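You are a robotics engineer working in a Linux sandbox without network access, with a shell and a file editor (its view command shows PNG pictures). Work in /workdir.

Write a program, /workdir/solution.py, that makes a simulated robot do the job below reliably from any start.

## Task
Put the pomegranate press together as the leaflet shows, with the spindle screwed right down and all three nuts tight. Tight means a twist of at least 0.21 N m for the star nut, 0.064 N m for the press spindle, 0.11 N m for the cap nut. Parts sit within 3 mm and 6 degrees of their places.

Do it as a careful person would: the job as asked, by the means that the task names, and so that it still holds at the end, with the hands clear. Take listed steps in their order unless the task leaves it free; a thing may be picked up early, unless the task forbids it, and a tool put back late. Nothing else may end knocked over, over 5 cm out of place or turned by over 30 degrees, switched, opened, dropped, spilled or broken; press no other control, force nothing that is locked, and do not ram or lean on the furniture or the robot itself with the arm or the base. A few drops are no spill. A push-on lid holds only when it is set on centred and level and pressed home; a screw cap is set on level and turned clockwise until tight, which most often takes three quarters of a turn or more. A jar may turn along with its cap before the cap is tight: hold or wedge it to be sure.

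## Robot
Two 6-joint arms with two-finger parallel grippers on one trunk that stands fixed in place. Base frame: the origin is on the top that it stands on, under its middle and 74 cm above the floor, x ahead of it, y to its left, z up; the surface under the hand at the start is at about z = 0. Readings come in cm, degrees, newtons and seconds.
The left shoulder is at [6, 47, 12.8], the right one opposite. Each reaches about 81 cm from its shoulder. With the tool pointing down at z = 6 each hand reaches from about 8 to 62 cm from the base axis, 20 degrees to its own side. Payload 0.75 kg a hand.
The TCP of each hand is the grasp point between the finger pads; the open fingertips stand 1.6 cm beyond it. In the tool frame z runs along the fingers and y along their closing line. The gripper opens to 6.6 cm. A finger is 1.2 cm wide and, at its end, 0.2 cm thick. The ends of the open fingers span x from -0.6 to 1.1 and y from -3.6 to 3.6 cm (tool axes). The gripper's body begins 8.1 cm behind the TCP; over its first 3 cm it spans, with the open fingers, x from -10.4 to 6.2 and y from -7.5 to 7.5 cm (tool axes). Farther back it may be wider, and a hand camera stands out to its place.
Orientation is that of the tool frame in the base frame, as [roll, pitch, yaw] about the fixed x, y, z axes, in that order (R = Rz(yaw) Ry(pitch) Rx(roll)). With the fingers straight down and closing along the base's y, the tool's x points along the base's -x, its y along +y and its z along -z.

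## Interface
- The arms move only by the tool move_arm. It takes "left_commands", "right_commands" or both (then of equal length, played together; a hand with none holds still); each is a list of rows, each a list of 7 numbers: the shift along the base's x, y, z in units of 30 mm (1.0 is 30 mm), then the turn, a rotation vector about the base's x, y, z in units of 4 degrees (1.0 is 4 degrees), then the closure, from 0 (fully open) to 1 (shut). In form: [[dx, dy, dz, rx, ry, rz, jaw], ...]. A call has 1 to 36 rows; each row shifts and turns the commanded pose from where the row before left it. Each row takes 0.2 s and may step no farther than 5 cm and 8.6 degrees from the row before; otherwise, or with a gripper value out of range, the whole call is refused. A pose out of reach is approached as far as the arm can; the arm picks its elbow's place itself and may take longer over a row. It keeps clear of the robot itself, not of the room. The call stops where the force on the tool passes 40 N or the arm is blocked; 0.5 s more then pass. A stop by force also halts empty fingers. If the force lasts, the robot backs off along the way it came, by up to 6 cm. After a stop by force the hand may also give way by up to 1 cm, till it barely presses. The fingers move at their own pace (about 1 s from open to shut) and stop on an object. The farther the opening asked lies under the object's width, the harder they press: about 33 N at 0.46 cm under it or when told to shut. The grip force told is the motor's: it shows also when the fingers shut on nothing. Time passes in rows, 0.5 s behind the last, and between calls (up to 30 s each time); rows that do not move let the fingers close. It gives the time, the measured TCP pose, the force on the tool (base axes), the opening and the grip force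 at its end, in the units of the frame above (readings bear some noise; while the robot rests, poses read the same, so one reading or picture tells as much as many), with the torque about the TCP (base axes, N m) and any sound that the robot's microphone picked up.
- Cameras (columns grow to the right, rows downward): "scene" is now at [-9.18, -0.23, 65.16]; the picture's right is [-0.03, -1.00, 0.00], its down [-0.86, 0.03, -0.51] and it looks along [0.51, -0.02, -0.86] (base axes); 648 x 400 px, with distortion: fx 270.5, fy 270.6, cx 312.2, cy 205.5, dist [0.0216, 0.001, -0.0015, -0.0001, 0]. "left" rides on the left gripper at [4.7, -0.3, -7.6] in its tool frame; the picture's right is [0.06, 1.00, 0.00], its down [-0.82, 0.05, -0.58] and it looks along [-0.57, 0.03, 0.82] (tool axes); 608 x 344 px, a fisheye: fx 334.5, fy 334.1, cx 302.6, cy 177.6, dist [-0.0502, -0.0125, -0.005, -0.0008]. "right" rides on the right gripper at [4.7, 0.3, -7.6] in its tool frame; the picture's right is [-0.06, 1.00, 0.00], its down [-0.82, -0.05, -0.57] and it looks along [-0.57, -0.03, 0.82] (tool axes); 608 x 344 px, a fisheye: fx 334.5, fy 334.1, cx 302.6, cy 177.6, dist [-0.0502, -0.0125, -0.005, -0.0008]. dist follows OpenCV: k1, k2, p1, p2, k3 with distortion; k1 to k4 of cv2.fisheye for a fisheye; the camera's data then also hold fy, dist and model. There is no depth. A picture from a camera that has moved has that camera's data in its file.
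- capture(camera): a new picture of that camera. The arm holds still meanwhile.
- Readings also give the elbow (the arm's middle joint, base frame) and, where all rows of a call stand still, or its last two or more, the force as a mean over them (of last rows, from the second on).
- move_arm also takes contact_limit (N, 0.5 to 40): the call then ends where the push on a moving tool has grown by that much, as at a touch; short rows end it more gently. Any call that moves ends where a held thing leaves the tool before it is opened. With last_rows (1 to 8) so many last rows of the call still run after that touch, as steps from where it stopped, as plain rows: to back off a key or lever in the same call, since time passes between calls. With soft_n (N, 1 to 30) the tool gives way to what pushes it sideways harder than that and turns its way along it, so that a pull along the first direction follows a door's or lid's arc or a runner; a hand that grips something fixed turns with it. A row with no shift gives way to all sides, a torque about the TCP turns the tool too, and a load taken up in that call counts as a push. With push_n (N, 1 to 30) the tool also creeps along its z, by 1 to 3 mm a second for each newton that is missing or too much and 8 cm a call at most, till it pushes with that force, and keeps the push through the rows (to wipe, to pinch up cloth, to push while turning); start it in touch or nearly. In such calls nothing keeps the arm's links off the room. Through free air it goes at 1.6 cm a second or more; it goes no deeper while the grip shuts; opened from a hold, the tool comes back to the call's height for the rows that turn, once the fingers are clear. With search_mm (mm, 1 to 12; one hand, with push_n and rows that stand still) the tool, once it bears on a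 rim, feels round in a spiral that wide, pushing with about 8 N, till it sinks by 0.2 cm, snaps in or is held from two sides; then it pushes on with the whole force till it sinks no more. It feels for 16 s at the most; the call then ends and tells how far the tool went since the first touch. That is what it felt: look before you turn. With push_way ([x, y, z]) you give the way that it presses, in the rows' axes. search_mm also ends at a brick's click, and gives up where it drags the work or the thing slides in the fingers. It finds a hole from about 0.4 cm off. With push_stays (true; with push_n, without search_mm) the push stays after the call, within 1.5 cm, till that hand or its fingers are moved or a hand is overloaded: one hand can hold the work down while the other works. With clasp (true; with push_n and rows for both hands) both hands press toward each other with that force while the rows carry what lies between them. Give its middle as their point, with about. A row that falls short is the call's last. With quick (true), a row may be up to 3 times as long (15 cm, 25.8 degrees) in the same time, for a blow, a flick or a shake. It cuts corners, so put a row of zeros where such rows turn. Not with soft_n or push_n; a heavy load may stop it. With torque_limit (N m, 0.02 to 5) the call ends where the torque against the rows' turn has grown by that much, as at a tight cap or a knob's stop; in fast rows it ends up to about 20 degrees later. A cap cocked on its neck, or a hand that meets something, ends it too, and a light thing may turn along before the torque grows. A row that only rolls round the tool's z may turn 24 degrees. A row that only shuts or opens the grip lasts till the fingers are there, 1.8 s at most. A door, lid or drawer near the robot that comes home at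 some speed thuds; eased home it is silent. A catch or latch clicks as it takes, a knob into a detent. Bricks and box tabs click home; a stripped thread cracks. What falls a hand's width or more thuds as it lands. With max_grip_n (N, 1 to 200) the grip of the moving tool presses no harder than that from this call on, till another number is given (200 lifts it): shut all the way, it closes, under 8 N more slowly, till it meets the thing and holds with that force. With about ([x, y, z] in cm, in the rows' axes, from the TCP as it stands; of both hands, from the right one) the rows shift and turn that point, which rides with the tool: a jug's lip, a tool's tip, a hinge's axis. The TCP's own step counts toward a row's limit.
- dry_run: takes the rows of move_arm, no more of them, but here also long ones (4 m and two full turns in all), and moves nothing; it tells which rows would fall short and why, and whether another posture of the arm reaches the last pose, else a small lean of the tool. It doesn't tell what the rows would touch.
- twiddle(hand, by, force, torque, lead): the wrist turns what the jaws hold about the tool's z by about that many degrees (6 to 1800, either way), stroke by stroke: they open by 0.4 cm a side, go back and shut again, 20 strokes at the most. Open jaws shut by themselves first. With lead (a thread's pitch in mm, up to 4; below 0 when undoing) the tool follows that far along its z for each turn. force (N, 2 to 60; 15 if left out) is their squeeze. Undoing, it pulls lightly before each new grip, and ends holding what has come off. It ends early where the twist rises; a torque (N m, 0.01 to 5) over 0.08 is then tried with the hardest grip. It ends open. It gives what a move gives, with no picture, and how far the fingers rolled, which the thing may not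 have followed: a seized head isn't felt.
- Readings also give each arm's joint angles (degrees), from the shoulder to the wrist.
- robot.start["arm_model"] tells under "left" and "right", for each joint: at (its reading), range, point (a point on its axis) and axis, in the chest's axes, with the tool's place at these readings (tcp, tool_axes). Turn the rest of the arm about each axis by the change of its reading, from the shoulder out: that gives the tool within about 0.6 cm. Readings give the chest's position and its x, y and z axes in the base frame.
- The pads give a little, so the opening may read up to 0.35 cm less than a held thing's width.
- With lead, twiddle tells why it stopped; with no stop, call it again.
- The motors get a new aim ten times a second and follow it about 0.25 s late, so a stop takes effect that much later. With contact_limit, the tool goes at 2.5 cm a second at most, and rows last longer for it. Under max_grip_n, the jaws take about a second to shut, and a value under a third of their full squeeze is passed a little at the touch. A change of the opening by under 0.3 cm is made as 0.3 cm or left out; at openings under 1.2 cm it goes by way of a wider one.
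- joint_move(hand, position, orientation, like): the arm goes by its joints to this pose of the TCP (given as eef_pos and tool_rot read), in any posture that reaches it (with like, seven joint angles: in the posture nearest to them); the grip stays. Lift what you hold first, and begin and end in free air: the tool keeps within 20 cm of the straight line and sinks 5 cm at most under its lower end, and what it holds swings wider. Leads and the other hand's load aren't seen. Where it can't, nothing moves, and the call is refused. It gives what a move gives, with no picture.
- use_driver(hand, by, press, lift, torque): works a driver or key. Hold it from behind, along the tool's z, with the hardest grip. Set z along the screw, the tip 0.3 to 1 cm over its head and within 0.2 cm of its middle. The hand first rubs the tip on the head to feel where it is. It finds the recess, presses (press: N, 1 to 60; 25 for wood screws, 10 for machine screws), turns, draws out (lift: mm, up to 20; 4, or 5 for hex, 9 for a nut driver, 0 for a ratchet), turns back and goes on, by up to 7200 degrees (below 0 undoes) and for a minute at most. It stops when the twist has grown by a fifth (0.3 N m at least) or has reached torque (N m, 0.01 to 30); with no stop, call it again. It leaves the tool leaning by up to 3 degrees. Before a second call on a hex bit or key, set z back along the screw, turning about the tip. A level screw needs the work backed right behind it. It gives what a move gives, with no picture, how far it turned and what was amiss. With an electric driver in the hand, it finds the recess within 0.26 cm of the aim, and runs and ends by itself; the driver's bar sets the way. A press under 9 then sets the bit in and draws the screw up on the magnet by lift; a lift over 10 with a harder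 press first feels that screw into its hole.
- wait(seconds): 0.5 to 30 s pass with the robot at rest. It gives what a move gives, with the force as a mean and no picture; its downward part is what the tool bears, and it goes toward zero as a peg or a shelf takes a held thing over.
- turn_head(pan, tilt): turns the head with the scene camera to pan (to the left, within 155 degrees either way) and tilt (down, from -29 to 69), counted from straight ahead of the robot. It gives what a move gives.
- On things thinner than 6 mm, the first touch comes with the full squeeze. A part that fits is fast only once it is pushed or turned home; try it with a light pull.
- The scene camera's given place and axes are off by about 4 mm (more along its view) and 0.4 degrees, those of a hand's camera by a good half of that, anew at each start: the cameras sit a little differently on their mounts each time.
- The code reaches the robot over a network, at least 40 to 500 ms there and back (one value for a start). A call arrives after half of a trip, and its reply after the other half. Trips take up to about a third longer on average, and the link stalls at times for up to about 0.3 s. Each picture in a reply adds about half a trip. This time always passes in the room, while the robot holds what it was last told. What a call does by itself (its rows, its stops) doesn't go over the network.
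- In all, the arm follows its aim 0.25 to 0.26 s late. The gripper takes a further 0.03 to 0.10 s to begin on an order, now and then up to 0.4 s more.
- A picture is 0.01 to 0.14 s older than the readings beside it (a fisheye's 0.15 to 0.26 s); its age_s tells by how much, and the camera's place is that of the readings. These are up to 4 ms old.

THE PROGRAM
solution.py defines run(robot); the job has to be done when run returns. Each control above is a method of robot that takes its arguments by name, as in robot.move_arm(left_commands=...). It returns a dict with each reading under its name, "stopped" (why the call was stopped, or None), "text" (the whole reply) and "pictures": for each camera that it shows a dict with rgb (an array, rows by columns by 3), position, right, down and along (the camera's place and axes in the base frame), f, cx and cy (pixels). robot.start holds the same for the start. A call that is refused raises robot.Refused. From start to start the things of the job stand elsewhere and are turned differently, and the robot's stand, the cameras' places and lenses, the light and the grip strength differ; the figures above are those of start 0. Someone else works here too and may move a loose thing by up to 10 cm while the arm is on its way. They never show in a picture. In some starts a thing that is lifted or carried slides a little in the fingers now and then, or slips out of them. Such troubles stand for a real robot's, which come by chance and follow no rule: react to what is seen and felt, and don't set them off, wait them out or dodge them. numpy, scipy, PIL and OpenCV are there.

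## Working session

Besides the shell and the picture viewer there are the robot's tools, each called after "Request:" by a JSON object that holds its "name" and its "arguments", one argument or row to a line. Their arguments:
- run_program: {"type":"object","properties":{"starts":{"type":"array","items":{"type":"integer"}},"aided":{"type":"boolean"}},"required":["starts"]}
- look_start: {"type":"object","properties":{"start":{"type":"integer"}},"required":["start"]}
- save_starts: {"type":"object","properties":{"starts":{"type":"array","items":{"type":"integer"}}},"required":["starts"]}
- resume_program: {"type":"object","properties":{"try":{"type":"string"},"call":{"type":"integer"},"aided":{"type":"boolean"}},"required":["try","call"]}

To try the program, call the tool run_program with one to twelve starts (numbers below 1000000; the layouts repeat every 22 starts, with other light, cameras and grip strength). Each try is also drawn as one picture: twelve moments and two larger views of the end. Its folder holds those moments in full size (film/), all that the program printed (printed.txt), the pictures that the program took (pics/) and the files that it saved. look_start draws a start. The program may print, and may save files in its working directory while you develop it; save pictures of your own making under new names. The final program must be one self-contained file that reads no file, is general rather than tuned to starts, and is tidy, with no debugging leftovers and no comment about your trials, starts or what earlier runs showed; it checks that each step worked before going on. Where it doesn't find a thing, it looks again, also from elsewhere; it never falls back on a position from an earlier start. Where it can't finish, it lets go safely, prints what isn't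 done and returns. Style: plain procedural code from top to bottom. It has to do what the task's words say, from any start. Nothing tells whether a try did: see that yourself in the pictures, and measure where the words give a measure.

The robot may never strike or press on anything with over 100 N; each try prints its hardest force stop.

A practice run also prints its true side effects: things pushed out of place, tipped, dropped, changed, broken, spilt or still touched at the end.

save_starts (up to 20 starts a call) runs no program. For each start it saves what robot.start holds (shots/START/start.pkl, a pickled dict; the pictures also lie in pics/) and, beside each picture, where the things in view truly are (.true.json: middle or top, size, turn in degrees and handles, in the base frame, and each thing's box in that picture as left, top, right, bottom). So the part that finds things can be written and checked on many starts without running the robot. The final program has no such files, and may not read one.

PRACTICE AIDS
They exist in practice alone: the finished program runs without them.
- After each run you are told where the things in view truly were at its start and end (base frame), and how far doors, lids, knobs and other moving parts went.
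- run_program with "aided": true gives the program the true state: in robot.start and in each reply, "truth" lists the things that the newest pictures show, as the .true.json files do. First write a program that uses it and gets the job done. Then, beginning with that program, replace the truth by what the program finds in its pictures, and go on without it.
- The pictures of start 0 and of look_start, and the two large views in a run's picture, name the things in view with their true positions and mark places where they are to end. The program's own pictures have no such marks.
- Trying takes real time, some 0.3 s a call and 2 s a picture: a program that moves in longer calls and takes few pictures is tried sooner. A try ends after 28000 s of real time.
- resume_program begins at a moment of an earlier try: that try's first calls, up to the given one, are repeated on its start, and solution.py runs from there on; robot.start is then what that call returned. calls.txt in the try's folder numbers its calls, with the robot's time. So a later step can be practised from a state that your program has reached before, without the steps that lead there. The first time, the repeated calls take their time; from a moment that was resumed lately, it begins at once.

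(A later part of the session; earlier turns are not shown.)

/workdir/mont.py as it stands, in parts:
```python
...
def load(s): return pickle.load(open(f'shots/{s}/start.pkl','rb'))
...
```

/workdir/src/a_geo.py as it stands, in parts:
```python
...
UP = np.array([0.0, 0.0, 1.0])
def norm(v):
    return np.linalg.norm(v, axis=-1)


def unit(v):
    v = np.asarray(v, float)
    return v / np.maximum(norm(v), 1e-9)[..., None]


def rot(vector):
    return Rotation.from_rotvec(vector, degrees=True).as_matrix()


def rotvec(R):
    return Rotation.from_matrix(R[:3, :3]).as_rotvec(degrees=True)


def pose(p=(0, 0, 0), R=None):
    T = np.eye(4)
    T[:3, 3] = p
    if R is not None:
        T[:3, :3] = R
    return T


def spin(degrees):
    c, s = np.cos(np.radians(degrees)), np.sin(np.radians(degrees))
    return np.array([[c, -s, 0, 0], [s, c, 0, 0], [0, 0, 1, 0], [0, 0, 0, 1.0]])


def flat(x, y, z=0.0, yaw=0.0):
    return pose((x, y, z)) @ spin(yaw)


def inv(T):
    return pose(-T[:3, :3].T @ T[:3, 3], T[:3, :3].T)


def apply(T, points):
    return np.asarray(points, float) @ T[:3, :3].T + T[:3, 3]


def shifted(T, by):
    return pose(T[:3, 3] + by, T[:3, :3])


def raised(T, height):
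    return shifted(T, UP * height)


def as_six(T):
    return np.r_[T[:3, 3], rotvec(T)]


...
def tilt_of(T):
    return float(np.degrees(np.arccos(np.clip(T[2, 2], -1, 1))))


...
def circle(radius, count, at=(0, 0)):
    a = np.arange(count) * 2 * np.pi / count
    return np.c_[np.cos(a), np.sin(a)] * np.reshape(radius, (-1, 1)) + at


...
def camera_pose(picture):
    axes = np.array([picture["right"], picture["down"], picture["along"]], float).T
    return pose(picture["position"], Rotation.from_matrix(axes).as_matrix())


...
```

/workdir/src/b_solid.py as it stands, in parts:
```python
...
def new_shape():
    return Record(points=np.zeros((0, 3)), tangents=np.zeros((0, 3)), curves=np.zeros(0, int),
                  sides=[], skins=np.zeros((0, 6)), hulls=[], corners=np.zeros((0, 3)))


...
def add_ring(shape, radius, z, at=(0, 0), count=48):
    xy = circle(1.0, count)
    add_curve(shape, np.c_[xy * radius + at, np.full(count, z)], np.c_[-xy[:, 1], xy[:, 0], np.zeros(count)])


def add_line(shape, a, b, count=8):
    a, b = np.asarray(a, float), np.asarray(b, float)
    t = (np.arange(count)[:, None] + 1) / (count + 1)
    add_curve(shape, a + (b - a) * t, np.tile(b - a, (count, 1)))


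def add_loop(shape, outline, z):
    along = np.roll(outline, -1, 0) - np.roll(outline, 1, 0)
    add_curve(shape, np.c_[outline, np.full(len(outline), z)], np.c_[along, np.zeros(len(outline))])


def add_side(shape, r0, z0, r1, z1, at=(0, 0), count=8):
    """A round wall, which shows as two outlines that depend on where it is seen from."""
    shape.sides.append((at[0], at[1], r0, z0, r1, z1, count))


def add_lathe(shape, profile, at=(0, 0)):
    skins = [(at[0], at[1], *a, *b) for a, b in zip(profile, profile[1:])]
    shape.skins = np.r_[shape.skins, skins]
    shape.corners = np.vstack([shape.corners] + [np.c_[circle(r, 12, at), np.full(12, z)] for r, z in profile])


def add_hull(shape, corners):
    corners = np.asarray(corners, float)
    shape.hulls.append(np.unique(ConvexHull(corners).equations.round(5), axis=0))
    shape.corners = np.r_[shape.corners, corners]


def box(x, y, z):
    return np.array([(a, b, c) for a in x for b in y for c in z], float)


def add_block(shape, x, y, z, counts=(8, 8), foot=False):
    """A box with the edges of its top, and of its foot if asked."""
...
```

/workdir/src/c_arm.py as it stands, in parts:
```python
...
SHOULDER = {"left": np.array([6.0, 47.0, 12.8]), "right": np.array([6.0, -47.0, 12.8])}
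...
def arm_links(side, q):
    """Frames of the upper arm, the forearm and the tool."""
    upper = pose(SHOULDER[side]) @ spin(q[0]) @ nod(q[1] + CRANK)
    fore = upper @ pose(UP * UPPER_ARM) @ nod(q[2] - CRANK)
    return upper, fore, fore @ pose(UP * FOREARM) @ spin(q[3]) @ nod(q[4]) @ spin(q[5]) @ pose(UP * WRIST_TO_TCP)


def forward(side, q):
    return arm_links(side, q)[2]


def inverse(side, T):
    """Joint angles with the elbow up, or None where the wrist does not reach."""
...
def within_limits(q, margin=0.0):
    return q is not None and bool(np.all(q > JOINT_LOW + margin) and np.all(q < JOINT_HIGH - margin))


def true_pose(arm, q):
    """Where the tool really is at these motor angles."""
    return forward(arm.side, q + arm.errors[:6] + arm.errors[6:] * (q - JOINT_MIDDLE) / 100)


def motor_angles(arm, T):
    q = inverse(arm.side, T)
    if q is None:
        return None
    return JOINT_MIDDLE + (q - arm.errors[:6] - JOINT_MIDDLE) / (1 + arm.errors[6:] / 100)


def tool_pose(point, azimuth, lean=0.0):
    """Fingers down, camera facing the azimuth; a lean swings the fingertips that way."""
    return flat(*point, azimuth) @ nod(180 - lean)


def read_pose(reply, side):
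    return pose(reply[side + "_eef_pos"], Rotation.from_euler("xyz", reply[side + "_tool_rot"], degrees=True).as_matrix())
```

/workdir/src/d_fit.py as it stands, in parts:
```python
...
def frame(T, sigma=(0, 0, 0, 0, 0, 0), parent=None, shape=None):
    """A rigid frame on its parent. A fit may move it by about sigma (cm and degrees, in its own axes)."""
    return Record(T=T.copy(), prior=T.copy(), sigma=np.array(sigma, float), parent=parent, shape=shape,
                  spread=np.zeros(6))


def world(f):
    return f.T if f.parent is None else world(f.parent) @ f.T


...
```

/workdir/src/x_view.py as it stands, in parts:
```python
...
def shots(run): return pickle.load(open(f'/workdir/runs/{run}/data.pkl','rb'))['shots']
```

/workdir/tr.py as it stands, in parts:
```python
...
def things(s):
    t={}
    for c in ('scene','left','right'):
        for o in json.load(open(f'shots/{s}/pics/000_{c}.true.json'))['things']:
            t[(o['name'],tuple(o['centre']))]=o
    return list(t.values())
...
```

View /workdir/v/o.png

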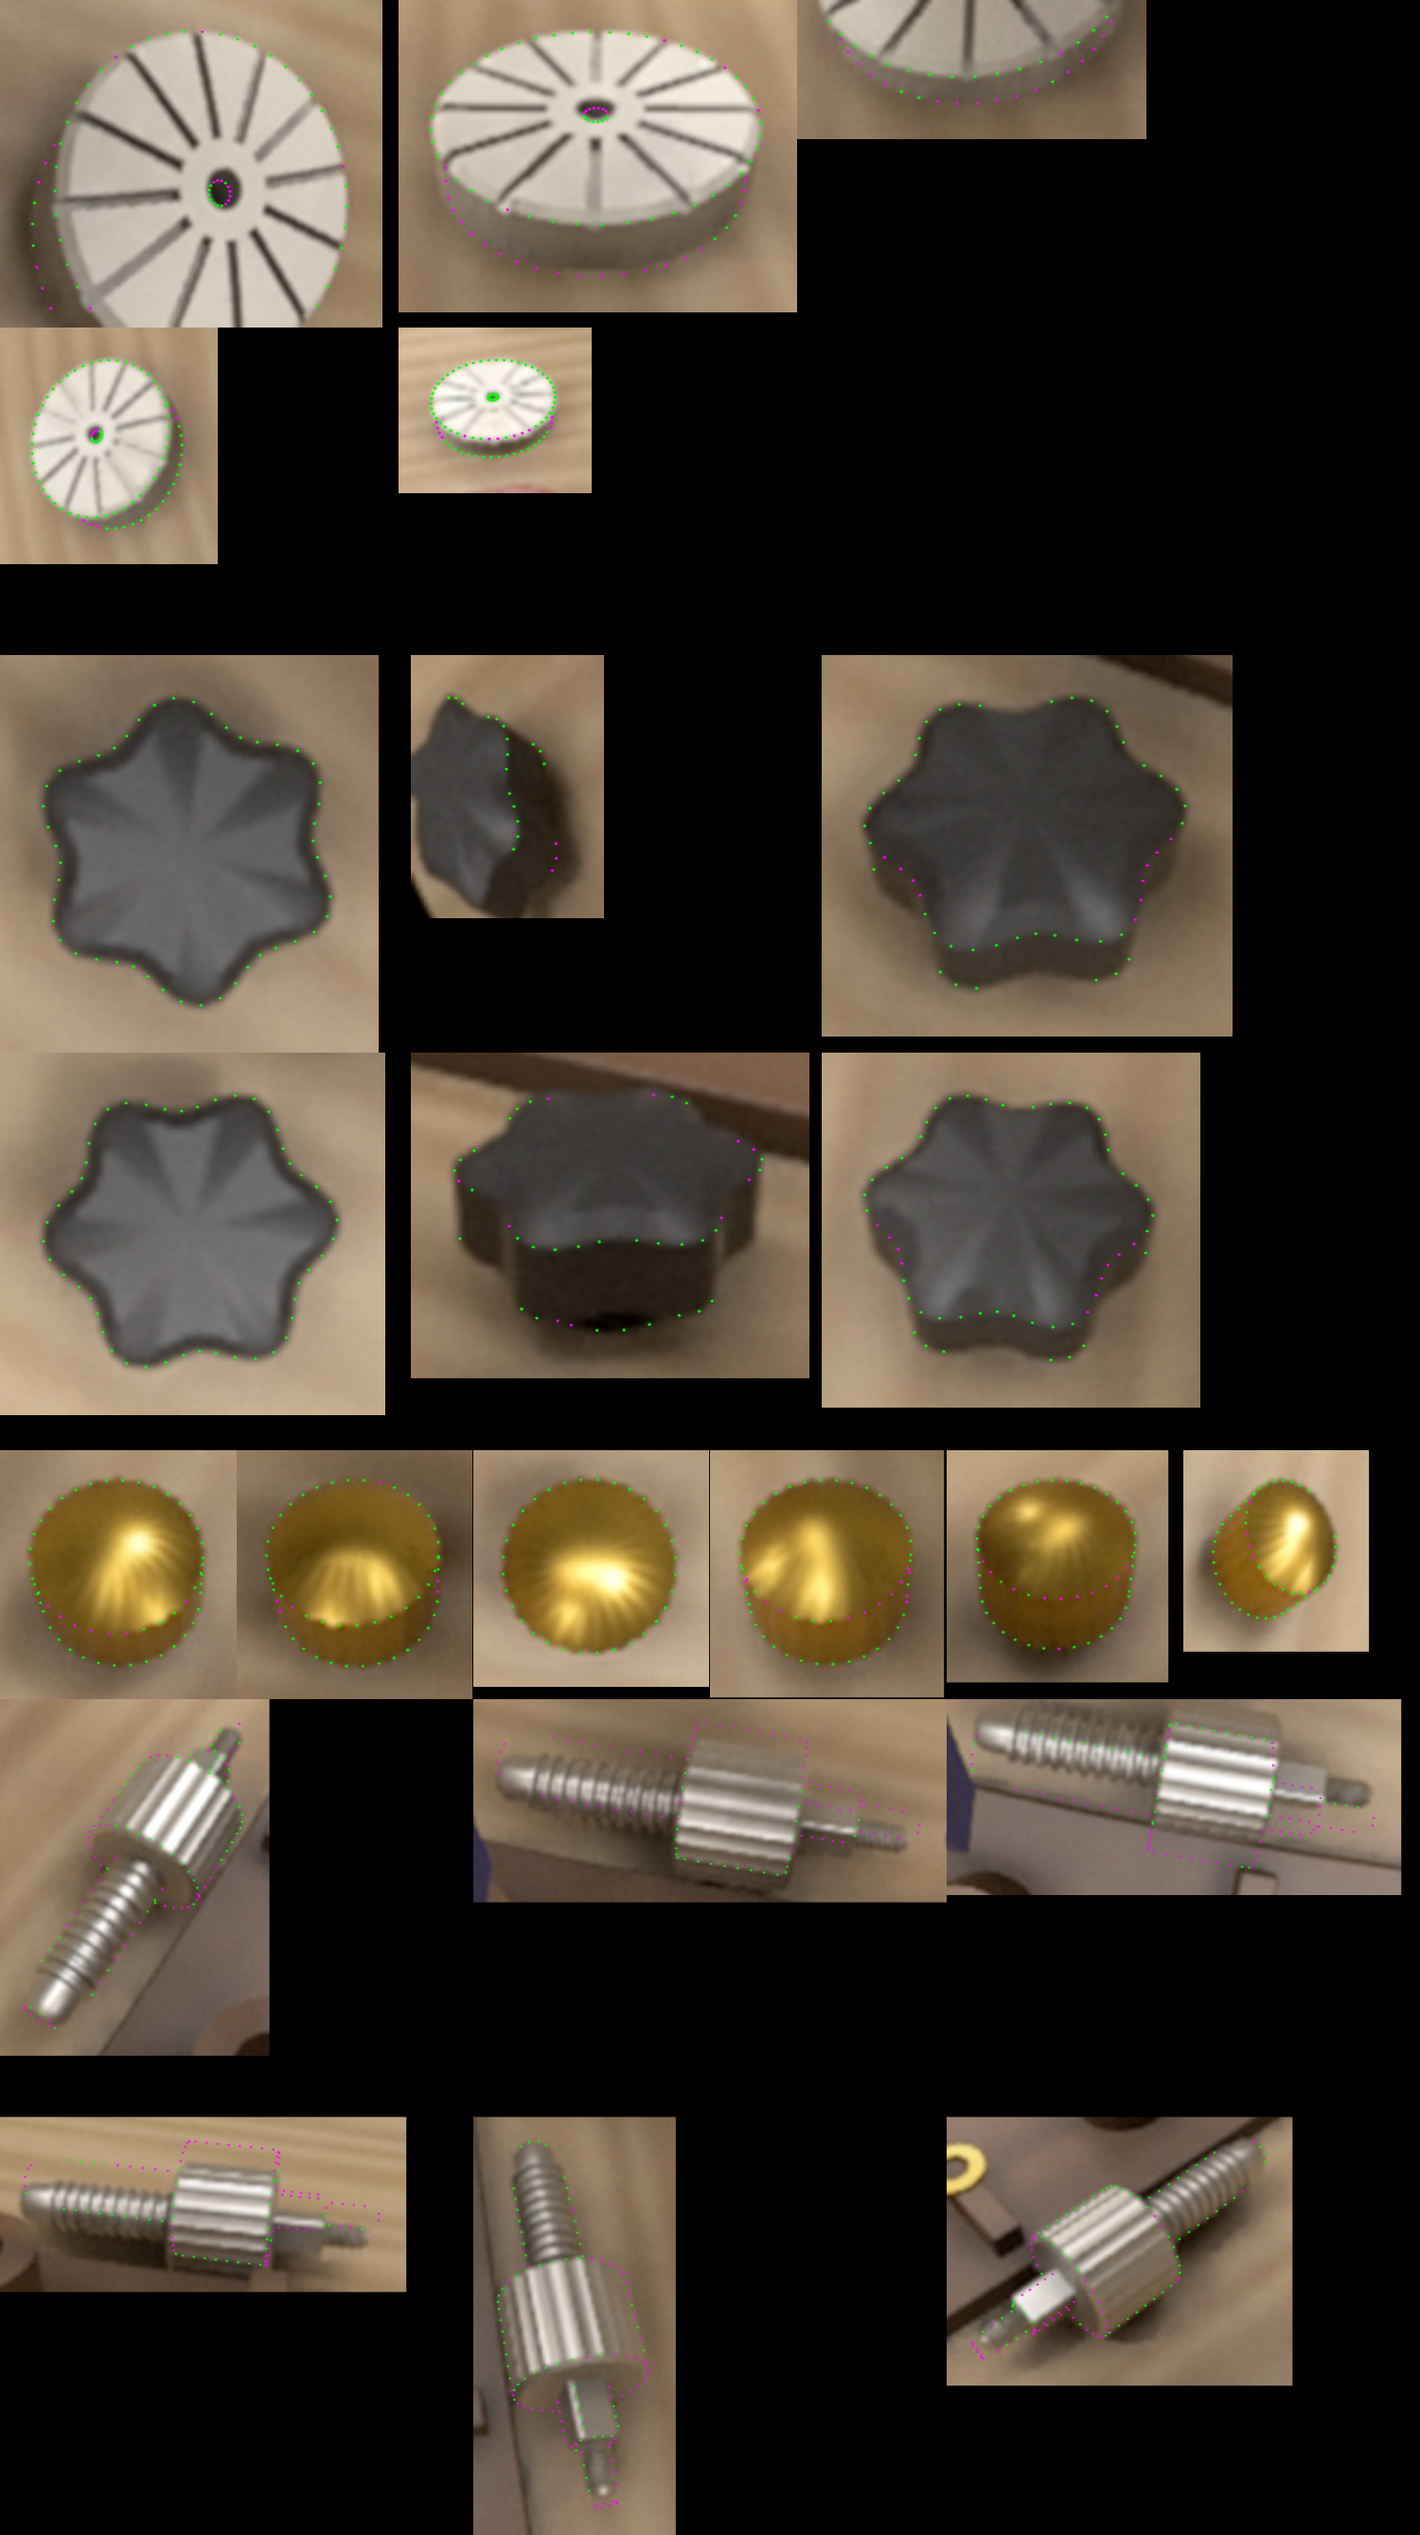

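```bash
cd /workdir
cat > src/e_parts.py <<'EOF'
from b_solid import *
# ---------------------------------------------------------------- the parts of the press (cm, each standing on z = 0)

RODS, ROD_TOP = (-6.8, 6.8), 19.0
CUP_RING = (0.0, -8.45)
PEGS, RIDGES = (-10.5, -5.5), (5.3, 9.9)


def rounded(corners, radius, bend=4, between=10):
    corners = np.array(corners, float)
    arcs = []
    for before, corner, after in zip(np.roll(corners, 1, 0), corners, np.roll(corners, -1, 0)):
        u, v = unit(before - corner), unit(after - corner)
        half = np.arccos(u @ v) / 2
        centre = corner + unit(u + v) * radius / np.sin(half)
        ends = corner + np.array([u, v]) * radius / np.tan(half) - centre
        arcs.append(centre + unit(np.linspace(*ends, bend)) * radius)
    return np.vstack([np.r_[a, np.linspace(a[-1], b[0], between + 2)[1:-1]] for a, b in zip(arcs, arcs[1:] + arcs[:1])])


def lobed(inner, outer, lobes, count):
    wave = (1 - np.cos(lobes * np.arange(count) * 2 * np.pi / count)) / 2
    return circle(inner + (outer - inner) * wave, count)


def turned(profile, rings, sides=()):
    """A round part from its profile, its sharp rims (radius, z, points) and its walls (r0, z0, r1, z1, points)."""
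    shape = new_shape()
    add_lathe(shape, profile)
    for radius, z, count in rings:
        add_ring(shape, radius, z, count=count)
    for *wall, count in sides:
        add_side(shape, *wall, count=count)
    shape.posts = [(0, 0, max(r for r, _ in profile), max(z for _, z in profile))]
    return shape


def base_shape():
    shape = turned([(3.4, 1.2), (2.5, 2), (2.5, 5), (3.2, 5.9), (3.2, 6), (0, 6)], [(3.2, 6, 48)])
    outline = rounded([(8.94, 5.08), (-8.94, 5.08), (-8.94, -3.98), (-3.54, -12), (3.54, -12), (8.94, -3.98)], 2.0)
    add_hull(shape, [(*xy, z) for xy in outline * 0.985 for z in (0, 1.07)])
    add_loop(shape, outline, 1.1)
    add_ring(shape, 2.61, 1.44, CUP_RING)
    shape.posts += [(0, -7.5, 5, 1.5)] + [(x, y, 5, 1.2) for x in (-4.6, 4.6) for y in (-3, 1.2)]
    for x in RODS:
        add_lathe(shape, [(1.3, 1.2), (0.95, 2.2), (0.95, 6), (0.39, 6), (0.39, 18.8), (0.3, ROD_TOP), (0, ROD_TOP)], (x, 0))
        add_ring(shape, 0.95, 6, (x, 0), 20)
        add_ring(shape, 0.3, ROD_TOP, (x, 0), 10)
        add_side(shape, 0.95, 2.5, 0.95, 5.8, (x, 0), 6)
        add_side(shape, 0.39, 6.3, 0.39, 17.2, (x, 0), 24)
        add_side(shape, 0.39, 17.5, 0.39, 18.7, (x, 0), 6)
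        shape.posts += [(x, 0, 1, 6), (x, 0, 0.4, ROD_TOP)]
    return shape


def pan_shape():
    shape = turned([(0, 0), (4.68, 0), (4.68, 1.6), (4.44, 1.6), (4.42, 0.42), (0.28, 0.42), (0.28, 1.25), (0, 1.25)],
                   [(4.68, 1.6, 64), (4.44, 1.6, 64), (4.32, 0.42, 48), (4.68, 0, 48), (0.18, 1.28, 8)],
                   [(4.68, 0, 4.68, 1.6, 4), (0.28, 0.42, 0.28, 1.1, 3)])
    for x in RODS:
        side = np.sign(x)
        add_block(shape, (4.55 * side, 8.2 * side), (-1.28, 1.28), (0, 0.42), (10, 8))
        add_ring(shape, 0.47, 0.42, (x, 0), 20)
        add_block(shape, (0.53 * side, 0.74 * side), (-4.7, -7.75), (0, 1.16), (0, 10))
        shape.posts.append((x, 0, 1.7, 0.45))
    shape.posts += [(0, -5.5, 1, 1.2), (0, -7, 1, 1.2)]
    return shape


def bar_shape():
    shape = new_shape()
    add_block(shape, (-8.2, 8.2), (-1.59, 1.59), (0, 1.77), (30, 6), foot=True)
    for x, radius in ((RODS[0], 0.43), (0, 0.62), (RODS[1], 0.43)):
        add_ring(shape, radius, 1.77, (x, 0), 20)
    shape.posts = [(x, 0, 1.8, 1.8) for x in np.linspace(-6.8, 6.8, 9)]
    return shape


def rack_shape():
    shape = turned([(1.29, 0.8), (1.29, 3), (0.62, 3), (0.62, 0.8)], [(1.29, 3, 32), (0.62, 3, 20), (1.29, 0.8, 24)],
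                   [(1.29, 0.8, 1.29, 3, 5)])
    add_block(shape, (-12.48, 11.48), (-2.99, 2.99), (0, 0.78), (36, 10), foot=True)
    for x in RIDGES:
        add_block(shape, (x - 0.36, x + 0.36), (-2.48, 2.48), (0.78, 1.57), (2, 10))
        shape.posts += [(x, y, 0.4, 1.6) for y in np.linspace(-2.2, 2.2, 7)]
    shape.posts += [(x, y, 1.6, 0.8) for x in np.linspace(-11, 10, 12) for y in (-1.5, 1.5)]
    return shape


def star_shape():
    shape = turned([(0.89, 0), (0.89, 0.6), (1.26, 0.6), (1.26, 1.46), (1.1, 1.75), (0, 1.8)], [(0.89, 0, 20)])
    for z in (0.6, 1.46):
        add_loop(shape, lobed(1.29, 1.58, 6, 48), z)
    for angle in (30, 90, 150):
        add_hull(shape, apply(spin(angle), box((-1.5, 1.5), (-0.2, 0.2), (0.6, 1.44))))
    shape.posts = [(0, 0, 1.6, 1.8)]
    return shape


def square_edges(shape, half, z, count):
    corners = [(half, half, z), (-half, half, z), (-half, -half, z), (half, -half, z)]
    for a, b in zip(corners, corners[1:] + corners[:1]):
        add_line(shape, a, b, count)


def grip_shape():
    shape = turned([(2.52, 0), (2.52, 1.2), (0, 1.2)], [])
    for z in (0, 1.2):
        add_loop(shape, lobed(2.68, 2.53, 12, 96), z)
    square_edges(shape, 0.4, 1.2, 5)
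    shape.posts = [(0, 0, 2.8, 1.2)]
    return shape


def spindle_shape():
    shape = turned([(0, 0), (0.33, 0), (0.56, 0.7), (0.56, 3.8), (1.3, 3.8), (1.3, 5.8), (0.26, 5.8), (0.26, 8.1), (0, 8.2)],
                   [(0.33, 0, 10), (1.3, 3.8, 32), (1.3, 5.8, 32)],
                   [(0.33, 0, 0.52, 0.7, 3), (0.56, 0.8, 0.56, 3.8, 10), (1.3, 3.8, 1.3, 5.8, 8), (0.26, 7, 0.26, 8, 4)])
    add_hull(shape, box((-0.37, 0.37), (-0.37, 0.37), (5.8, 7)))
    square_edges(shape, 0.37, 7, 3)
    for x, y, _ in box((-0.37, 0.37), (-0.37, 0.37), (0,)):
        add_line(shape, (x, y, 5.8), (x, y, 7), 5)
    shape.posts = [(0, 0, 1.3, 5.8), (0, 0, 0.5, 8.2)]
    return shape


SHAPES = {
    "base": base_shape(),
    "rack": rack_shape(),
    "cup": turned([(0, 0), (2.36, 0), (2.36, 4), (2.1, 4), (2.05, 0.38), (0, 0.38)],
                  [(2.36, 4, 48), (2.1, 4, 48), (2.36, 0.05, 48), (2.0, 0.38, 32)], [(2.36, 0.3, 2.36, 3.7, 8)]),
    "catcher": turned([(0, 0), (1.7, 0), (1.9, 1.8), (2.71, 1.8), (2.71, 2), (1.82, 2), (1.52, 0.28), (0, 0.28)],
                      [(2.71, 2, 48), (1.82, 2, 48), (1.52, 0.28, 32)]),
    "pan": pan_shape(),
    "disc": turned([(0, 0), (2.72, 0), (2.72, 1.0), (2.6, 1.2), (0, 1.2)], [(2.72, 1.1, 64), (0.31, 1.2, 20), (2.7, 0, 32)]),
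    "basket": turned([(3.07, 0), (3.07, 5.5), (2.84, 5.5), (2.84, 0)],
                     [(3.07, 5.5, 64), (2.84, 5.5, 64), (3.07, 0, 48), (2.84, 0, 48)], [(3.07, 0.3, 3.07, 5.2, 12)]),
    "plunger": turned([(0, 0), (2.72, 0), (2.72, 0.45), (0.8, 0.45), (0.8, 5.8), (0, 5.8)],
                      [(2.72, 0, 48), (2.72, 0.45, 48), (0.8, 5.8, 24)], [(0.8, 0.45, 0.8, 5.8, 12)]),
    "tube": turned([(0.8, 0), (0.8, 9.1), (0.47, 9.1)], [(0.8, 9.1, 28), (0.47, 9.1, 18), (0.8, 0, 20)],
                   [(0.8, 0, 0.8, 9.1, 20)]),
    "bar": bar_shape(),
    "washer": turned([(0.41, 0), (0.8, 0), (0.8, 0.18), (0.41, 0.18)], [(0.8, 0.18, 28), (0.41, 0.18, 18), (0.8, 0, 28)]),
    "star": star_shape(),
    "spindle": spindle_shape(),
    "grip": grip_shape(),
    "cap": turned([(1.1, 0), (1.1, 1.16), (0.6, 1.62), (0, 1.8)], [(1.1, 0, 32), (1.1, 1.16, 32)], [(1.1, 0, 1.1, 1.16, 4)]),
}
SHAPES["plunger"].posts = [(0, 0, 2.75, 0.5), (0, 0, 0.8, 5.8)]
EOF
cat > src/f_room.py <<'EOF'
from c_arm import *
from d_fit import *
from e_parts import *
# ---------------------------------------------------------------- keeping clear of things

ROBOT_POSTS = [(0, 0, 6.5, 4), (-2, 0, 5, 70), (6, 47, 10.5, 4), (6, -47, 10.5, 4), (6, 47, 8, 17), (6, -47, 8, 17),
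               (-8, 47, 10, 8), (-8, -47, 10, 8)]
WALL = 74.0


def lattice(x, y, z, step):
    axes = [np.linspace(a, b, int(np.ceil(abs(b - a) / step)) + 1) for a, b in (x, y, z)]
    return np.stack(np.meshgrid(*axes), -1).reshape(-1, 3)


def balls(points, radius):
    return np.c_[points, np.full(len(points), radius)]


HAND_BODY = np.vstack([balls(lattice((-2, 2), (-6.5, 6.5), (-10.5, -9.1), 1.7), 1.1),
                       balls(lattice((-9, -3), (-1, 1), (-14, -10.9), 2.0), 1.5),
                       balls(lattice((3.6, 5.4), (-0.5, 0.5), (-9, -7.4), 1.0), 1.1),
                       balls(lattice((0, 0), (0, 0), (-21, -13), 2.7), 4.0)])
FINGER = balls(np.vstack([lattice((0.02 - 0.36 * back, 0.95 + 0.2 * back), (0.12, 0.12 + 0.43 * min(back, 7)),
                                  (1.55 - back, 1.55 - back), 0.5 + 0.15 * back)
                          for back in (0, 0.6, 1.3, 2.1, 3, 4, 5.2, 6.5, 8)]), 0.15)


def hand_balls(gap):
    finger = FINGER + (0, gap / 2, 0, 0)
    return np.vstack([HAND_BODY, finger, finger * (1, -1, 1, 1)])


def link_balls(side, q):
    upper, fore, _ = arm_links(side, q)
    return balls(np.r_[apply(upper, np.outer([12, 18, 24, 30.6], UP)), apply(fore, np.outer([6, 12, 18, 24, 30], UP))], 3.6)


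def posts_of(thing):
    """Upright cylinders (x, y, radius, top) that enclose the thing."""
    T = world(thing)
    if tilt_of(T) < 20:
        return [(*apply(T, (x, y, top))[:2], radius, T[2, 3] + top) for x, y, radius, top in thing.shape.posts]
    return [(x, y, 0.6, z + 0.1) for x, y, z in apply(T, thing.shape.corners)]


def surroundings(job, arm, ignore=(), gap=None, load=True):
    """What the arm has to keep clear of, and the hand with whatever it carries."""
    carried = [other.load for other in job.arms.values()]
    posts = ROBOT_POSTS + [post for thing in job.things.values() if thing.seen
                           and not any(thing is other for other in [*ignore, *carried]) for post in posts_of(thing)]
    other = job.arms["left" if arm.side == "right" else "right"]
    hand = hand_balls(arm.gap if gap is None else gap)
    if load and arm.load is not None:
        hand = np.r_[hand, balls(apply(arm.load.T, arm.load.shape.corners), 0.1)]
    return Record(posts=np.array(posts + job.clutter), leaflet=job.leaflet, hand=hand, side=arm.side,
                  other=np.r_[link_balls(other.side, other.q), balls(apply(hand_pose(other), np.outer([-2, -9, -16], UP)), 8)])


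def hand_pose(arm):
    return arm.fix @ true_pose(arm, arm.q)


def clearance(room, T, table=True):
    """The least distance between the arm, with its tool at T, and its surroundings."""
    q = inverse(room.side, T)
    if q is None:
        return -9.0
    moving = np.r_[np.c_[apply(T, room.hand[:, :3]), room.hand[:, 3]], link_balls(room.side, q)[4:]]
    (x, y, z), radius = moving[:, :3].T, moving[:, 3]
    posts = room.posts[room.posts[:, 3] > (z - radius).min() - 6]
    posts = posts[norm(posts[:, :2] - T[:2, 3]) - posts[:, 2] < norm(moving[:, :2] - T[:2, 3]).max() + 8]
    gaps = np.maximum(np.hypot(x[:, None] - posts[:, 0], y[:, None] - posts[:, 1]) - posts[:, 2], z[:, None] - posts[:, 3])
    foot, right, left = room.leaflet
    leaflet = np.max([0.58 * z - 0.81 * (x - foot), right - y, y - left, z - 27], axis=0)
    least = np.min([gaps.min(1, initial=6.0), leaflet, WALL - x, z if table else z + 9], axis=0) - radius
    coarse = moving[radius > 1]
    arms = norm(coarse[:, None, :3] - room.other[:, :3]) - coarse[:, 3:] - room.other[:, 3]
    return float(min(least.min(), arms.min() - 2))


def joint_path(a, b):
    steps = max(np.abs(b - a) / (3, 3, 3, 6, 5, 6.5))
    return list(np.linspace(a, b, int(np.ceil(steps)) + 1)[1:])


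def line_path(arm, start, goal, step=1.0):
    """Motor angles along a straight line of the tool, or None where the arm can't follow it."""
    turn = rotvec(goal @ inv(start))
    count = max(1, int(np.ceil(max(norm(goal[:3, 3] - start[:3, 3]) / step, norm(turn) / 4))))
    path = [motor_angles(arm, inv(arm.fix) @ pose(start[:3, 3] + (goal - start)[:3, 3] * t, rot(turn * t) @ start[:3, :3]))
            for t in np.arange(1, count + 1) / count]
    if any(q is None for q in path) or not within_limits(path[-1]) or np.abs(np.diff(path, axis=0)).max(initial=0) > 40:
        return None
    return path


def is_free(arm, room, path, margin):
    order = sorted(range(len(path)), key=lambda k: k % 4)
    return all(clearance(room, arm.fix @ true_pose(arm, path[k])) > margin for k in order)


def ways_out(arm, room, T, margin):
    """Short paths from T up into free air, each a list of motor angles that begins at T."""
    first = motor_angles(arm, inv(arm.fix) @ T)
    least = min(margin, clearance(room, T) - 0.15)
    inward = unit((SHOULDER[arm.side] - T[:3, 3]) * (1, 1, 0))
    ways = [[first]] if least == margin else []
    for direction in (UP, -T[:3, 2], unit(UP + 0.5 * inward), unit(UP + 1.5 * inward)):
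        way = [first]
        for distance in np.arange(2, 27, 2):
            step = shifted(T, direction * distance)
            q = motor_angles(arm, inv(arm.fix) @ step)
            room_left = clearance(room, step) if within_limits(q, -1.5) else -9
            if room_left < least:
                break
            way = way + [q]
            if room_left > margin and distance % 6 == 4:
                ways.append(way)
    return sorted(ways, key=len)


def plan(arm, room, goal, margin=1.8):
    """Motor angles that take the tool to the goal without touching anything, or None."""
    if not within_limits(motor_angles(arm, inv(arm.fix) @ goal)):
        return None
    outs, ins = ways_out(arm, room, hand_pose(arm), margin), ways_out(arm, room, goal, margin)
    pairs = sorted(((a, b) for a in outs for b in ins), key=lambda pair: len(pair[0]) + len(pair[1]))
    for out, back in pairs[:30] + pairs[30::3]:
        middle = joint_path(out[-1], back[-1])
        if is_free(arm, room, middle, margin):
            return out[1:] + middle + back[-2::-1]
    for out, back in pairs[::-7][:8]:
        for shoulder, elbow, pitch in ((-15, 85, 105), (-30, 90, 100), (0, 70, 90)):
            high = [np.array([q[0], shoulder, elbow, 0, pitch, q[5]]) for q in (out[-1], back[-1])]
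            middle = joint_path(out[-1], high[0]) + joint_path(*high) + joint_path(high[1], back[-1])
            if is_free(arm, room, middle, margin):
                return out[1:] + middle + back[-2::-1]
    return None
EOF
cat > src/g_move.py <<'EOF'
from f_room import *
# ---------------------------------------------------------------- moving the arms

FULL_GAP = 6.6
JOINT_PLAY = np.array([0.22, 1.05, 0.6, 0.3, 0.33, 0.25])


class Trouble(Exception):
    """A step did not work; the job goes on by trying it afresh."""


def new_arm(start, side):
    T = read_pose(start, side)
    told = inv(T) @ camera_pose(start["pictures"][side])
    return Record(side=side, q=inverse(side, T), sent=T, jaw=0.0, gap=start[side + "_finger_gap"], errors=np.zeros(12),
                  fix=np.eye(4), told_mount=told, mount=told, sag=np.zeros(6), play=JOINT_PLAY.copy(), load=None,
                  hand=frame(T))


def command(job, name, **arguments):
    """Calls the robot and takes over its readings."""
    try:
        job.reply = getattr(job.robot, name)(**arguments)
    except job.robot.Refused as refusal:
        raise Trouble(f"{name} was refused: {refusal}")
    for side, arm in job.arms.items():
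        q = inverse(side, read_pose(job.reply, side))
        arm.q = arm.q if q is None else q
        arm.gap = job.reply[side + "_finger_gap"]
        arm.hand.T = hand_pose(arm)
    return job.reply


def rows_through(arm, poses):
    rows = []
    for T in poses:
        shift, turn = (T - arm.sent)[:3, 3], rotvec(T @ inv(arm.sent))
        parts = int(max(norm(shift) / 4.8, norm(turn) / 8.3)) + 1
        rows += [[*map(float, np.r_[shift / 3, turn / 4] / parts), float(arm.jaw)]] * parts
        arm.sent = T
    return rows


def send(job, arm, poses, **options):
    """Plays these commanded poses. False if the robot stopped or fell short; its aim is then where it stands."""
    rows = rows_through(arm, poses)
    for k in range(0, len(rows), 36):
        reply = command(job, "move_arm", **{arm.side + "_commands": rows[k:k + 36]}, **options)
        if reply["stopped"] or "short" in reply["text"]:
            arm.sent = forward(arm.side, arm.q)
            return False
    return True


def follow(job, arm, path, learn=True, rest=1, **options):
    """Drives through the motor angles, aiming beyond them by what each joint's friction holds back."""
    steps = np.diff([arm.q] + path, axis=0)
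    ways = np.clip(steps / 0.04, -1, 1)
    aims = [q - arm.sag + way * arm.play for q, way in zip([arm.q] + path, [ways[0], *ways])]
    done = send(job, arm, [forward(arm.side, q) for q in aims + aims[-1:] * rest], **options)
    if done and learn:
        surprise = (arm.q - path[-1]) * (np.abs(ways[-1]) == 1)
        arm.sag += 0.7 * surprise
        arm.play = np.clip(arm.play - 0.3 * surprise * ways[-1], 0.3 * JOINT_PLAY, 2.5 * JOINT_PLAY)
    return done


def relax(job, arm):
    """Aims at the middle of the joints' play, so that the arm neither presses nor creeps."""
    send(job, arm, [forward(arm.side, arm.q - arm.sag)])


def miss(arm, goal, point=(0, 0, 0)):
    now = hand_pose(arm)
    return apply(goal, point) - apply(now, point), norm(rotvec(goal @ inv(now)))


def settle(job, arm, goal, tolerance=0.04, point=(0, 0, 0)):
    """Corrects the pose until the tool's point lies within the tolerance (three times that in height)."""
    q = motor_angles(arm, inv(arm.fix) @ goal)
    for _ in range(6):
        shift, turn = miss(arm, goal, point)
        if norm(shift * (1, 1, 0.33)) < tolerance and turn < 0.2 + 4 * tolerance:
            return True
        if q is None or not follow(job, arm, [q]):
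            break
    return False


def slide(job, arm, goal, step=1.0, **options):
    """A straight move of the tool."""
    path = line_path(arm, hand_pose(arm), goal, step)
    if path is None:
        raise Trouble("a straight move is out of reach")
    return follow(job, arm, path, **options)


def travel(job, arm, goal, ignore=()):
    """A move through free air, round whatever is in the way."""
    for _ in range(3):
        room = surroundings(job, arm, ignore)
        path = plan(arm, room, goal) or plan(arm, room, goal, 0.9)
        if path is None:
            break
        if follow(job, arm, path):
            return
    raise Trouble("no free way to a pose")


def set_gap(job, arm, gap, force=200):
    arm.jaw = float(np.clip(1 - gap / FULL_GAP, 0, 1))
    send(job, arm, [arm.sent] * 2, max_grip_n=force)
EOF
cat > src/x_dev.py <<'EOF'
import pickle, numpy as np
np.set_printoptions(precision=2,suppress=True,linewidth=200)
from g_move import *
NAMES={'press base':'base','juice cup':'cup','seed catcher':'catcher','juice pan':'pan','drain disc':'disc','press basket':'basket','press plunger':'plunger','spacer tube':'tube','crossbar':'bar','washer':'washer','star nut':'star','press spindle':'spindle','hand grip':'grip','cap nut':'cap'}
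def truth_pose(o):
    k=NAMES[o['name']]; c=np.array(o['centre']); T=flat(*c,o['yaw'])@pose(R=rot((o['tilt'],0,0)))
    return T@pose((0,{'base':3.46,'pan':1.55}.get(k,0),-o['size'][2]/2))
def truth_things(truth):
    out={}
    for o in truth:
        if o['name'] in NAMES:
            k=NAMES[o['name']]; n=k
            if k in('tube','washer','star'): n=k+(' 2' if k+' 1' in out else ' 1')
            out[n]=truth_pose(o)
    return out
class Spy:
    "records calls and pictures"
    def __init__(s,robot,verbose=False): s.r=robot; s.start=robot.start; s.Refused=robot.Refused; s.log=[]; s.shots=[]; s.last=robot.start; s.verbose=verbose; s.tag=''; s.truth=robot.start.get('truth')
    def __getattr__(s,name):
        def call(**kw):
            r=getattr(s.r,name)(**kw)
            if 'time' in r and 'left_eef_pos' in r: s.last=r
            for c,p in (r.get('pictures') or {}).items():
                s.truth=r.get('truth')
                s.shots.append(dict(tag=s.tag,cam=c,pic=p,truth=r.get('truth'),call=len(s.log)+1,state={k:v for k,v in s.last.items() if k not in('pictures','text','truth')}))
            s.log.append((name,kw,{k:v for k,v in r.items() if k not in('pictures',)}))
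            if r.get('stopped') or (s.verbose and name not in('capture','move_arm')): print(len(s.log),name,'STOP',r.get('stopped'),'|',r['text'][:300] if name!='move_arm' else '')
            return r
        return call
    def save(s,**extra): pickle.dump(dict(log=s.log,shots=s.shots,**extra),open('data.pkl','wb'))
def dev_job(robot):
    job=Record(robot=robot,reply=robot.start,arms={h:new_arm(robot.start,h) for h in('left','right')},things={},clutter=[],leaflet=(48.,-32.,22.))
    for n,T in truth_things(robot.start['truth']).items():
        t=frame(T,shape=SHAPES[n.split()[0]]); t.seen=True; t.name=n; job.things[n]=t
    return job
EOF
cat > solution.py <<'EOF'
import sys; sys.path.insert(0,'/workdir/src')
from x_dev import *
def run(robot):
    robot=Spy(robot,True); job=dev_job(robot); R=job.arms['right']; L=job.arms['left']
    try:
        travel(job,L,tool_pose((28,32,25),-30))
        rng=np.random.default_rng(0)
        for k in range(10):
            G=tool_pose((rng.uniform(20,40),rng.uniform(-30,-15),23),rng.uniform(-30,120))
            travel(job,R,G); print('travel',*miss(R,G),R.sag,R.play)
            q=motor_angles(R,G)
            for i in range(4): follow(job,R,[q]); print('   ',*miss(R,G),R.q-q)
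            if k%2: relax(job,R); print('  relax',*miss(R,G))
            command(job,'wait',seconds=3); print('  wait',*miss(R,G))
            for dz in(-.5,-1,-2,0):
                slide(job,R,raised(G,dz),.3); print('  slide',dz,*miss(R,raised(G,dz)))
        r=command(job,'joint_move',hand='right',position=[30,-25,24],orientation=[180,0,180]); print(r['right_eef_pos'],r['right_tool_rot'],r['time'])
        R.sent=tool_pose((30,-25,24),0); R.sag*=0
        for G in (tool_pose((33,-20,24),0),tool_pose((28,-28,22),10)):
            travel(job,R,G); print('travel',*miss(R,G),R.sag,R.play)
        for y in(-14,-2,8):
            for z in(20,27):
                try: travel(job,R,tool_pose((50 if z>22 else 47,y,z),10,35)); robot.tag='leaflet'; robot.capture(camera='right')
                except Trouble as e: print(e)
        travel(job,R,tool_pose((25,-45,30),0))
        ok=send(job,R,[tool_pose((25+4*k,-45,30+2*k),0) for k in range(1,10)]); print(ok,job.reply['text'])
    finally: robot.save()
EOF
python -c "
import sys; sys.path.insert(0,'src')
from x_dev import *
import time,tr
st=pickle.load(open('shots/3/start.pkl','rb')); st['truth']=tr.things(3)
job=dev_job(Record(start=st)); R=job.arms['right']; room=surroundings(job,R); print(len(room.hand),len(room.posts))
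t=time.time(); p=plan(R,room,tool_pose((20,0,3),40)); print(len(p),time.time()-t)
print({n:as_six(t.T) for n,t in job.things.items()})"
```

```text
318 160
14 0.029012441635131836
{'base': array([ 35.56, -15.  ,   0.  ,   0.  ,   0.  , -90.  ]), 'cup': array([  47.1,  -20.8,    0. ,   -0. ,   -0. , -147. ]), 'catcher': array([ 24.6, -37.8,   0. ,   0. ,   0. , -90. ]), 'pan': array([32.05,  6.31,  0.  ,  0.  ,  0.  , 86.  ]), 'disc': array([ 17.7,   4.6,   0. ,   0. ,   0. , -17. ]), 'basket': array([ 16.6 , -13.3 ,   0.05,   0.  ,   0.  , -27.  ]), 'plunger': array([40.4, 25.7,  0. ,  0. ,  0. , 99. ]), 'tube 1': array([ 46.5 , -29.5 ,   0.75,   0.  ,   0.  , -90.  ]), 'tube 2': array([ 46.5 , -34.5 ,   0.75,   0.  ,   0.  , -90.  ]), 'bar': array([ 18.2, -29.8,   0. ,  -0. ,  -0. , -91. ]), 'grip': array([ 23.2, -48.6,   0. ,   0. ,   0. , -63. ]), 'star 1': array([ 33.3, -31.9,   0. ,   0. ,   0. ,  43. ]), 'star 2': array([ 32.7, -39.3,   0. ,   0. ,   0. ,   1. ]), 'spindle': array([ 60.18, -26.49,   1.3 ,  82.67,  42.12,  42.12]), 'cap': array([  40.2,  -45.7,    0. ,   -0. ,   -0. , -130. ])}
```

Request:
{"name": "run_program", "arguments": {
  "starts": [3],
  "aided": true
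}}

```text
start 3: the program ran to its end; ended at 248 s after 117 calls; force stops 0; side effects: none; picture: runs/008_start3/film.png
truly, at the start (base frame, cm): press base middle [32.1, -15.0, 9.5], turned -90.0 degrees; juice cup middle [47.1, -20.8, 2.0], turned -147.0 degrees; seed catcher middle [24.6, -37.8, 1.0], turned -90.0 degrees; juice pan middle [33.6, 6.2, 0.8], turned 86.0 degrees; drain disc middle [17.7, 4.6, 0.6], turned -17.0 degrees; press basket middle [16.6, -13.3, 2.8], turned -27.0 degrees; press plunger middle [40.4, 25.7, 2.9], turned 99.0 degrees; spacer tube middle [46.5, -29.5, 5.3], turned -90.0 degrees; spacer tube middle [46.5, -34.5, 5.3], turned -90.0 degrees; crossbar middle [18.2, -29.8, 0.9], turned -91.0 degrees; hand grip middle [23.2, -48.6, 0.6], turned -63.0 degrees; star nut middle [33.3, -31.9, 0.9], turned 43.0 degrees; star nut middle [32.7, -39.3, 0.9], turned 1.0 degrees; press spindle middle [63.5, -28.9, 1.3], turned 54.0 degrees; cap nut middle [40.2, -45.7, 0.9], turned -130.0 degrees; tasting pick middle [45.3, 48.4, 4.3], turned -90.0 degrees
truly, at the end (base frame, cm): press base middle [32.1, -15.0, 9.5], turned -90.0 degrees; juice cup middle [47.1, -20.8, 2.0], turned -147.0 degrees; seed catcher middle [24.6, -37.8, 1.0], turned -90.0 degrees; juice pan middle [33.6, 6.2, 0.8], turned 86.0 degrees; drain disc middle [17.7, 4.6, 0.6], turned -17.0 degrees; press basket middle [16.6, -13.3, 2.8], turned -27.0 degrees; press plunger middle [40.4, 25.7, 2.9], turned 99.0 degrees; spacer tube middle [46.5, -29.5, 5.3], turned -90.0 degrees; spacer tube middle [46.5, -34.5, 5.3], turned -90.0 degrees; crossbar middle [18.2, -29.8, 0.9], turned -91.0 degrees; washer middle [46.4, -45.3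, 1.7], turned -90.0 degrees; washer middle [46.4, -49.9, 1.7], turned -90.0 degrees; hand grip middle [23.2, -48.6, 0.6], turned -63.0 degrees; star nut middle [33.3, -31.9, 0.9], turned 43.0 degrees; star nut middle [32.7, -39.3, 0.9], turned 1.0 degrees; press spindle middle [63.5, -28.9, 1.3], turned 54.0 degrees
-0.17  0.03 -0.03  0.14 -0.04 -0.09]
    [0.14 0.08 0.03] 0.5048662404671969 [-0.01  0.02  0.02  0.07  0.45  0.07]
    [-0.14 -0.14 -0.05] 0.5430156351232551 [-0.01  0.03 -0.14  0.06 -0.43  0.07]
    [-0.01  0.04 -0.02] 0.2311085598275362 [-0.06 -0.03  0.01  0.    0.02 -0.29]
  relax [-0.    0.04 -0.03] 0.23110855982754544
102 wait STOP None | time: 214.3
left_eef_pos: [27.52, 32.17, 25.35]
left_tool_rot: [-180.0, 0.3, 149.8]
left_force: [0.2, 0.9, -0.2]
left_mean force: [0.1, 0.06, 0.1]
left_ft_torque: [-0.01, 0.0, 0.02]
left_finger_gap: 6.59
left_finger_force: 0.0
left_joint angles: [34.5, -18.5, 0.0, 104.3, 0.0, 93.9, 4.3]
left_elbow: 
  wait [-0.02  0.03 -0.1 ] 0.3599653189502253
  slide -0.5 [-0.09 -0.02  0.08] 0.32960905401644525
  slide -1 [0.01 0.04 0.  ] 0.2617714453491225
  slide -2 [0.01 0.   0.2 ] 0.25181571211352877
  slide 0 [-0.06 -0.08 -0.1 ] 0.286884276746117
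107 joint_move STOP None | time: 224.6
left_eef_pos: [27.52, 32.16, 25.35]
left_tool_rot: [-180.0, 0.3, 149.8]
left_force: [-0.1, 0.4, 0.3]
left_ft_torque: [-0.02, 0.01, -0.03]
left_finger_gap: 6.59
left_finger_force: 0.1
left_joint angles: [34.5, -18.5, 0.0, 104.3, 0.0, 93.9, 4.3]
left_elbow: [2.79, 49.22, 43.12]
right_eef_p
[30.34, -24.82, 23.05] [-178.8, -1.3, -180.0] 224.6
travel [-0.13  0.04  0.95] 1.55562297285674 [-0.12  0.78  0.28  0.    0.03 -0.13] [0.12 0.56 0.48 0.19 0.1  0.13]
travel [ 0.03 -0.02  0.08] 0.22360677504514895 [-0.08  0.87  0.3   0.    0.08 -0.09] [0.14 0.6  0.47 0.19 0.12 0.15]
no free way to a pose
no free way to a pose
no free way to a pose
False time: 247.4
left_eef_pos: [27.52, 32.17, 25.35]
left_tool_rot: [-180.0, 0.3, 149.9]
left_force: [0.0, -0.5, -0.3]
left_ft_torque: [0.0, 0.04, 0.02]
left_finger_gap: 6.59
left_finger_force: 0.1
left_joint angles: [34.5, -18.5, 0.0, 104.3, 0.0, 93.9, 4.3]
left_elbow: [2.79, 49.22, 43.12]
right_eef_pos: [42.22, -44.92, 38.12]
right_tool_rot: [-180.0, -0.7, 180.0]
right_force: [-9.4, -0.7, -9.1]
right_ft_torque: [-0.08, -0.02, -0.02]
right_finger_gap: 6.59
right_finger_force: 0.1
right_joint angles: [3.3, 11.7, 0.0, 43.5, 0.1, 125.6, 3.3]
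right_elbow: [17.91, -46.33, 40.99]
right hand out of reach, approached as far as the arm can: row 5 (row 5: joint 5 at its end (1 is at the shoulder); short by 3.0 cm and 0.0 degrees)
right joints allow a turn about the tool's z of: [170.0, -170.0]
chest position: [-0.01, 0.0, 12.79]
chest axes: [[1.0, 0.0001, 0.0], [-0.0001, 1.0, 0.0], [0.0, 0.0, 1.0]]
head pan, tilt: [-21.2, 56.6]
```

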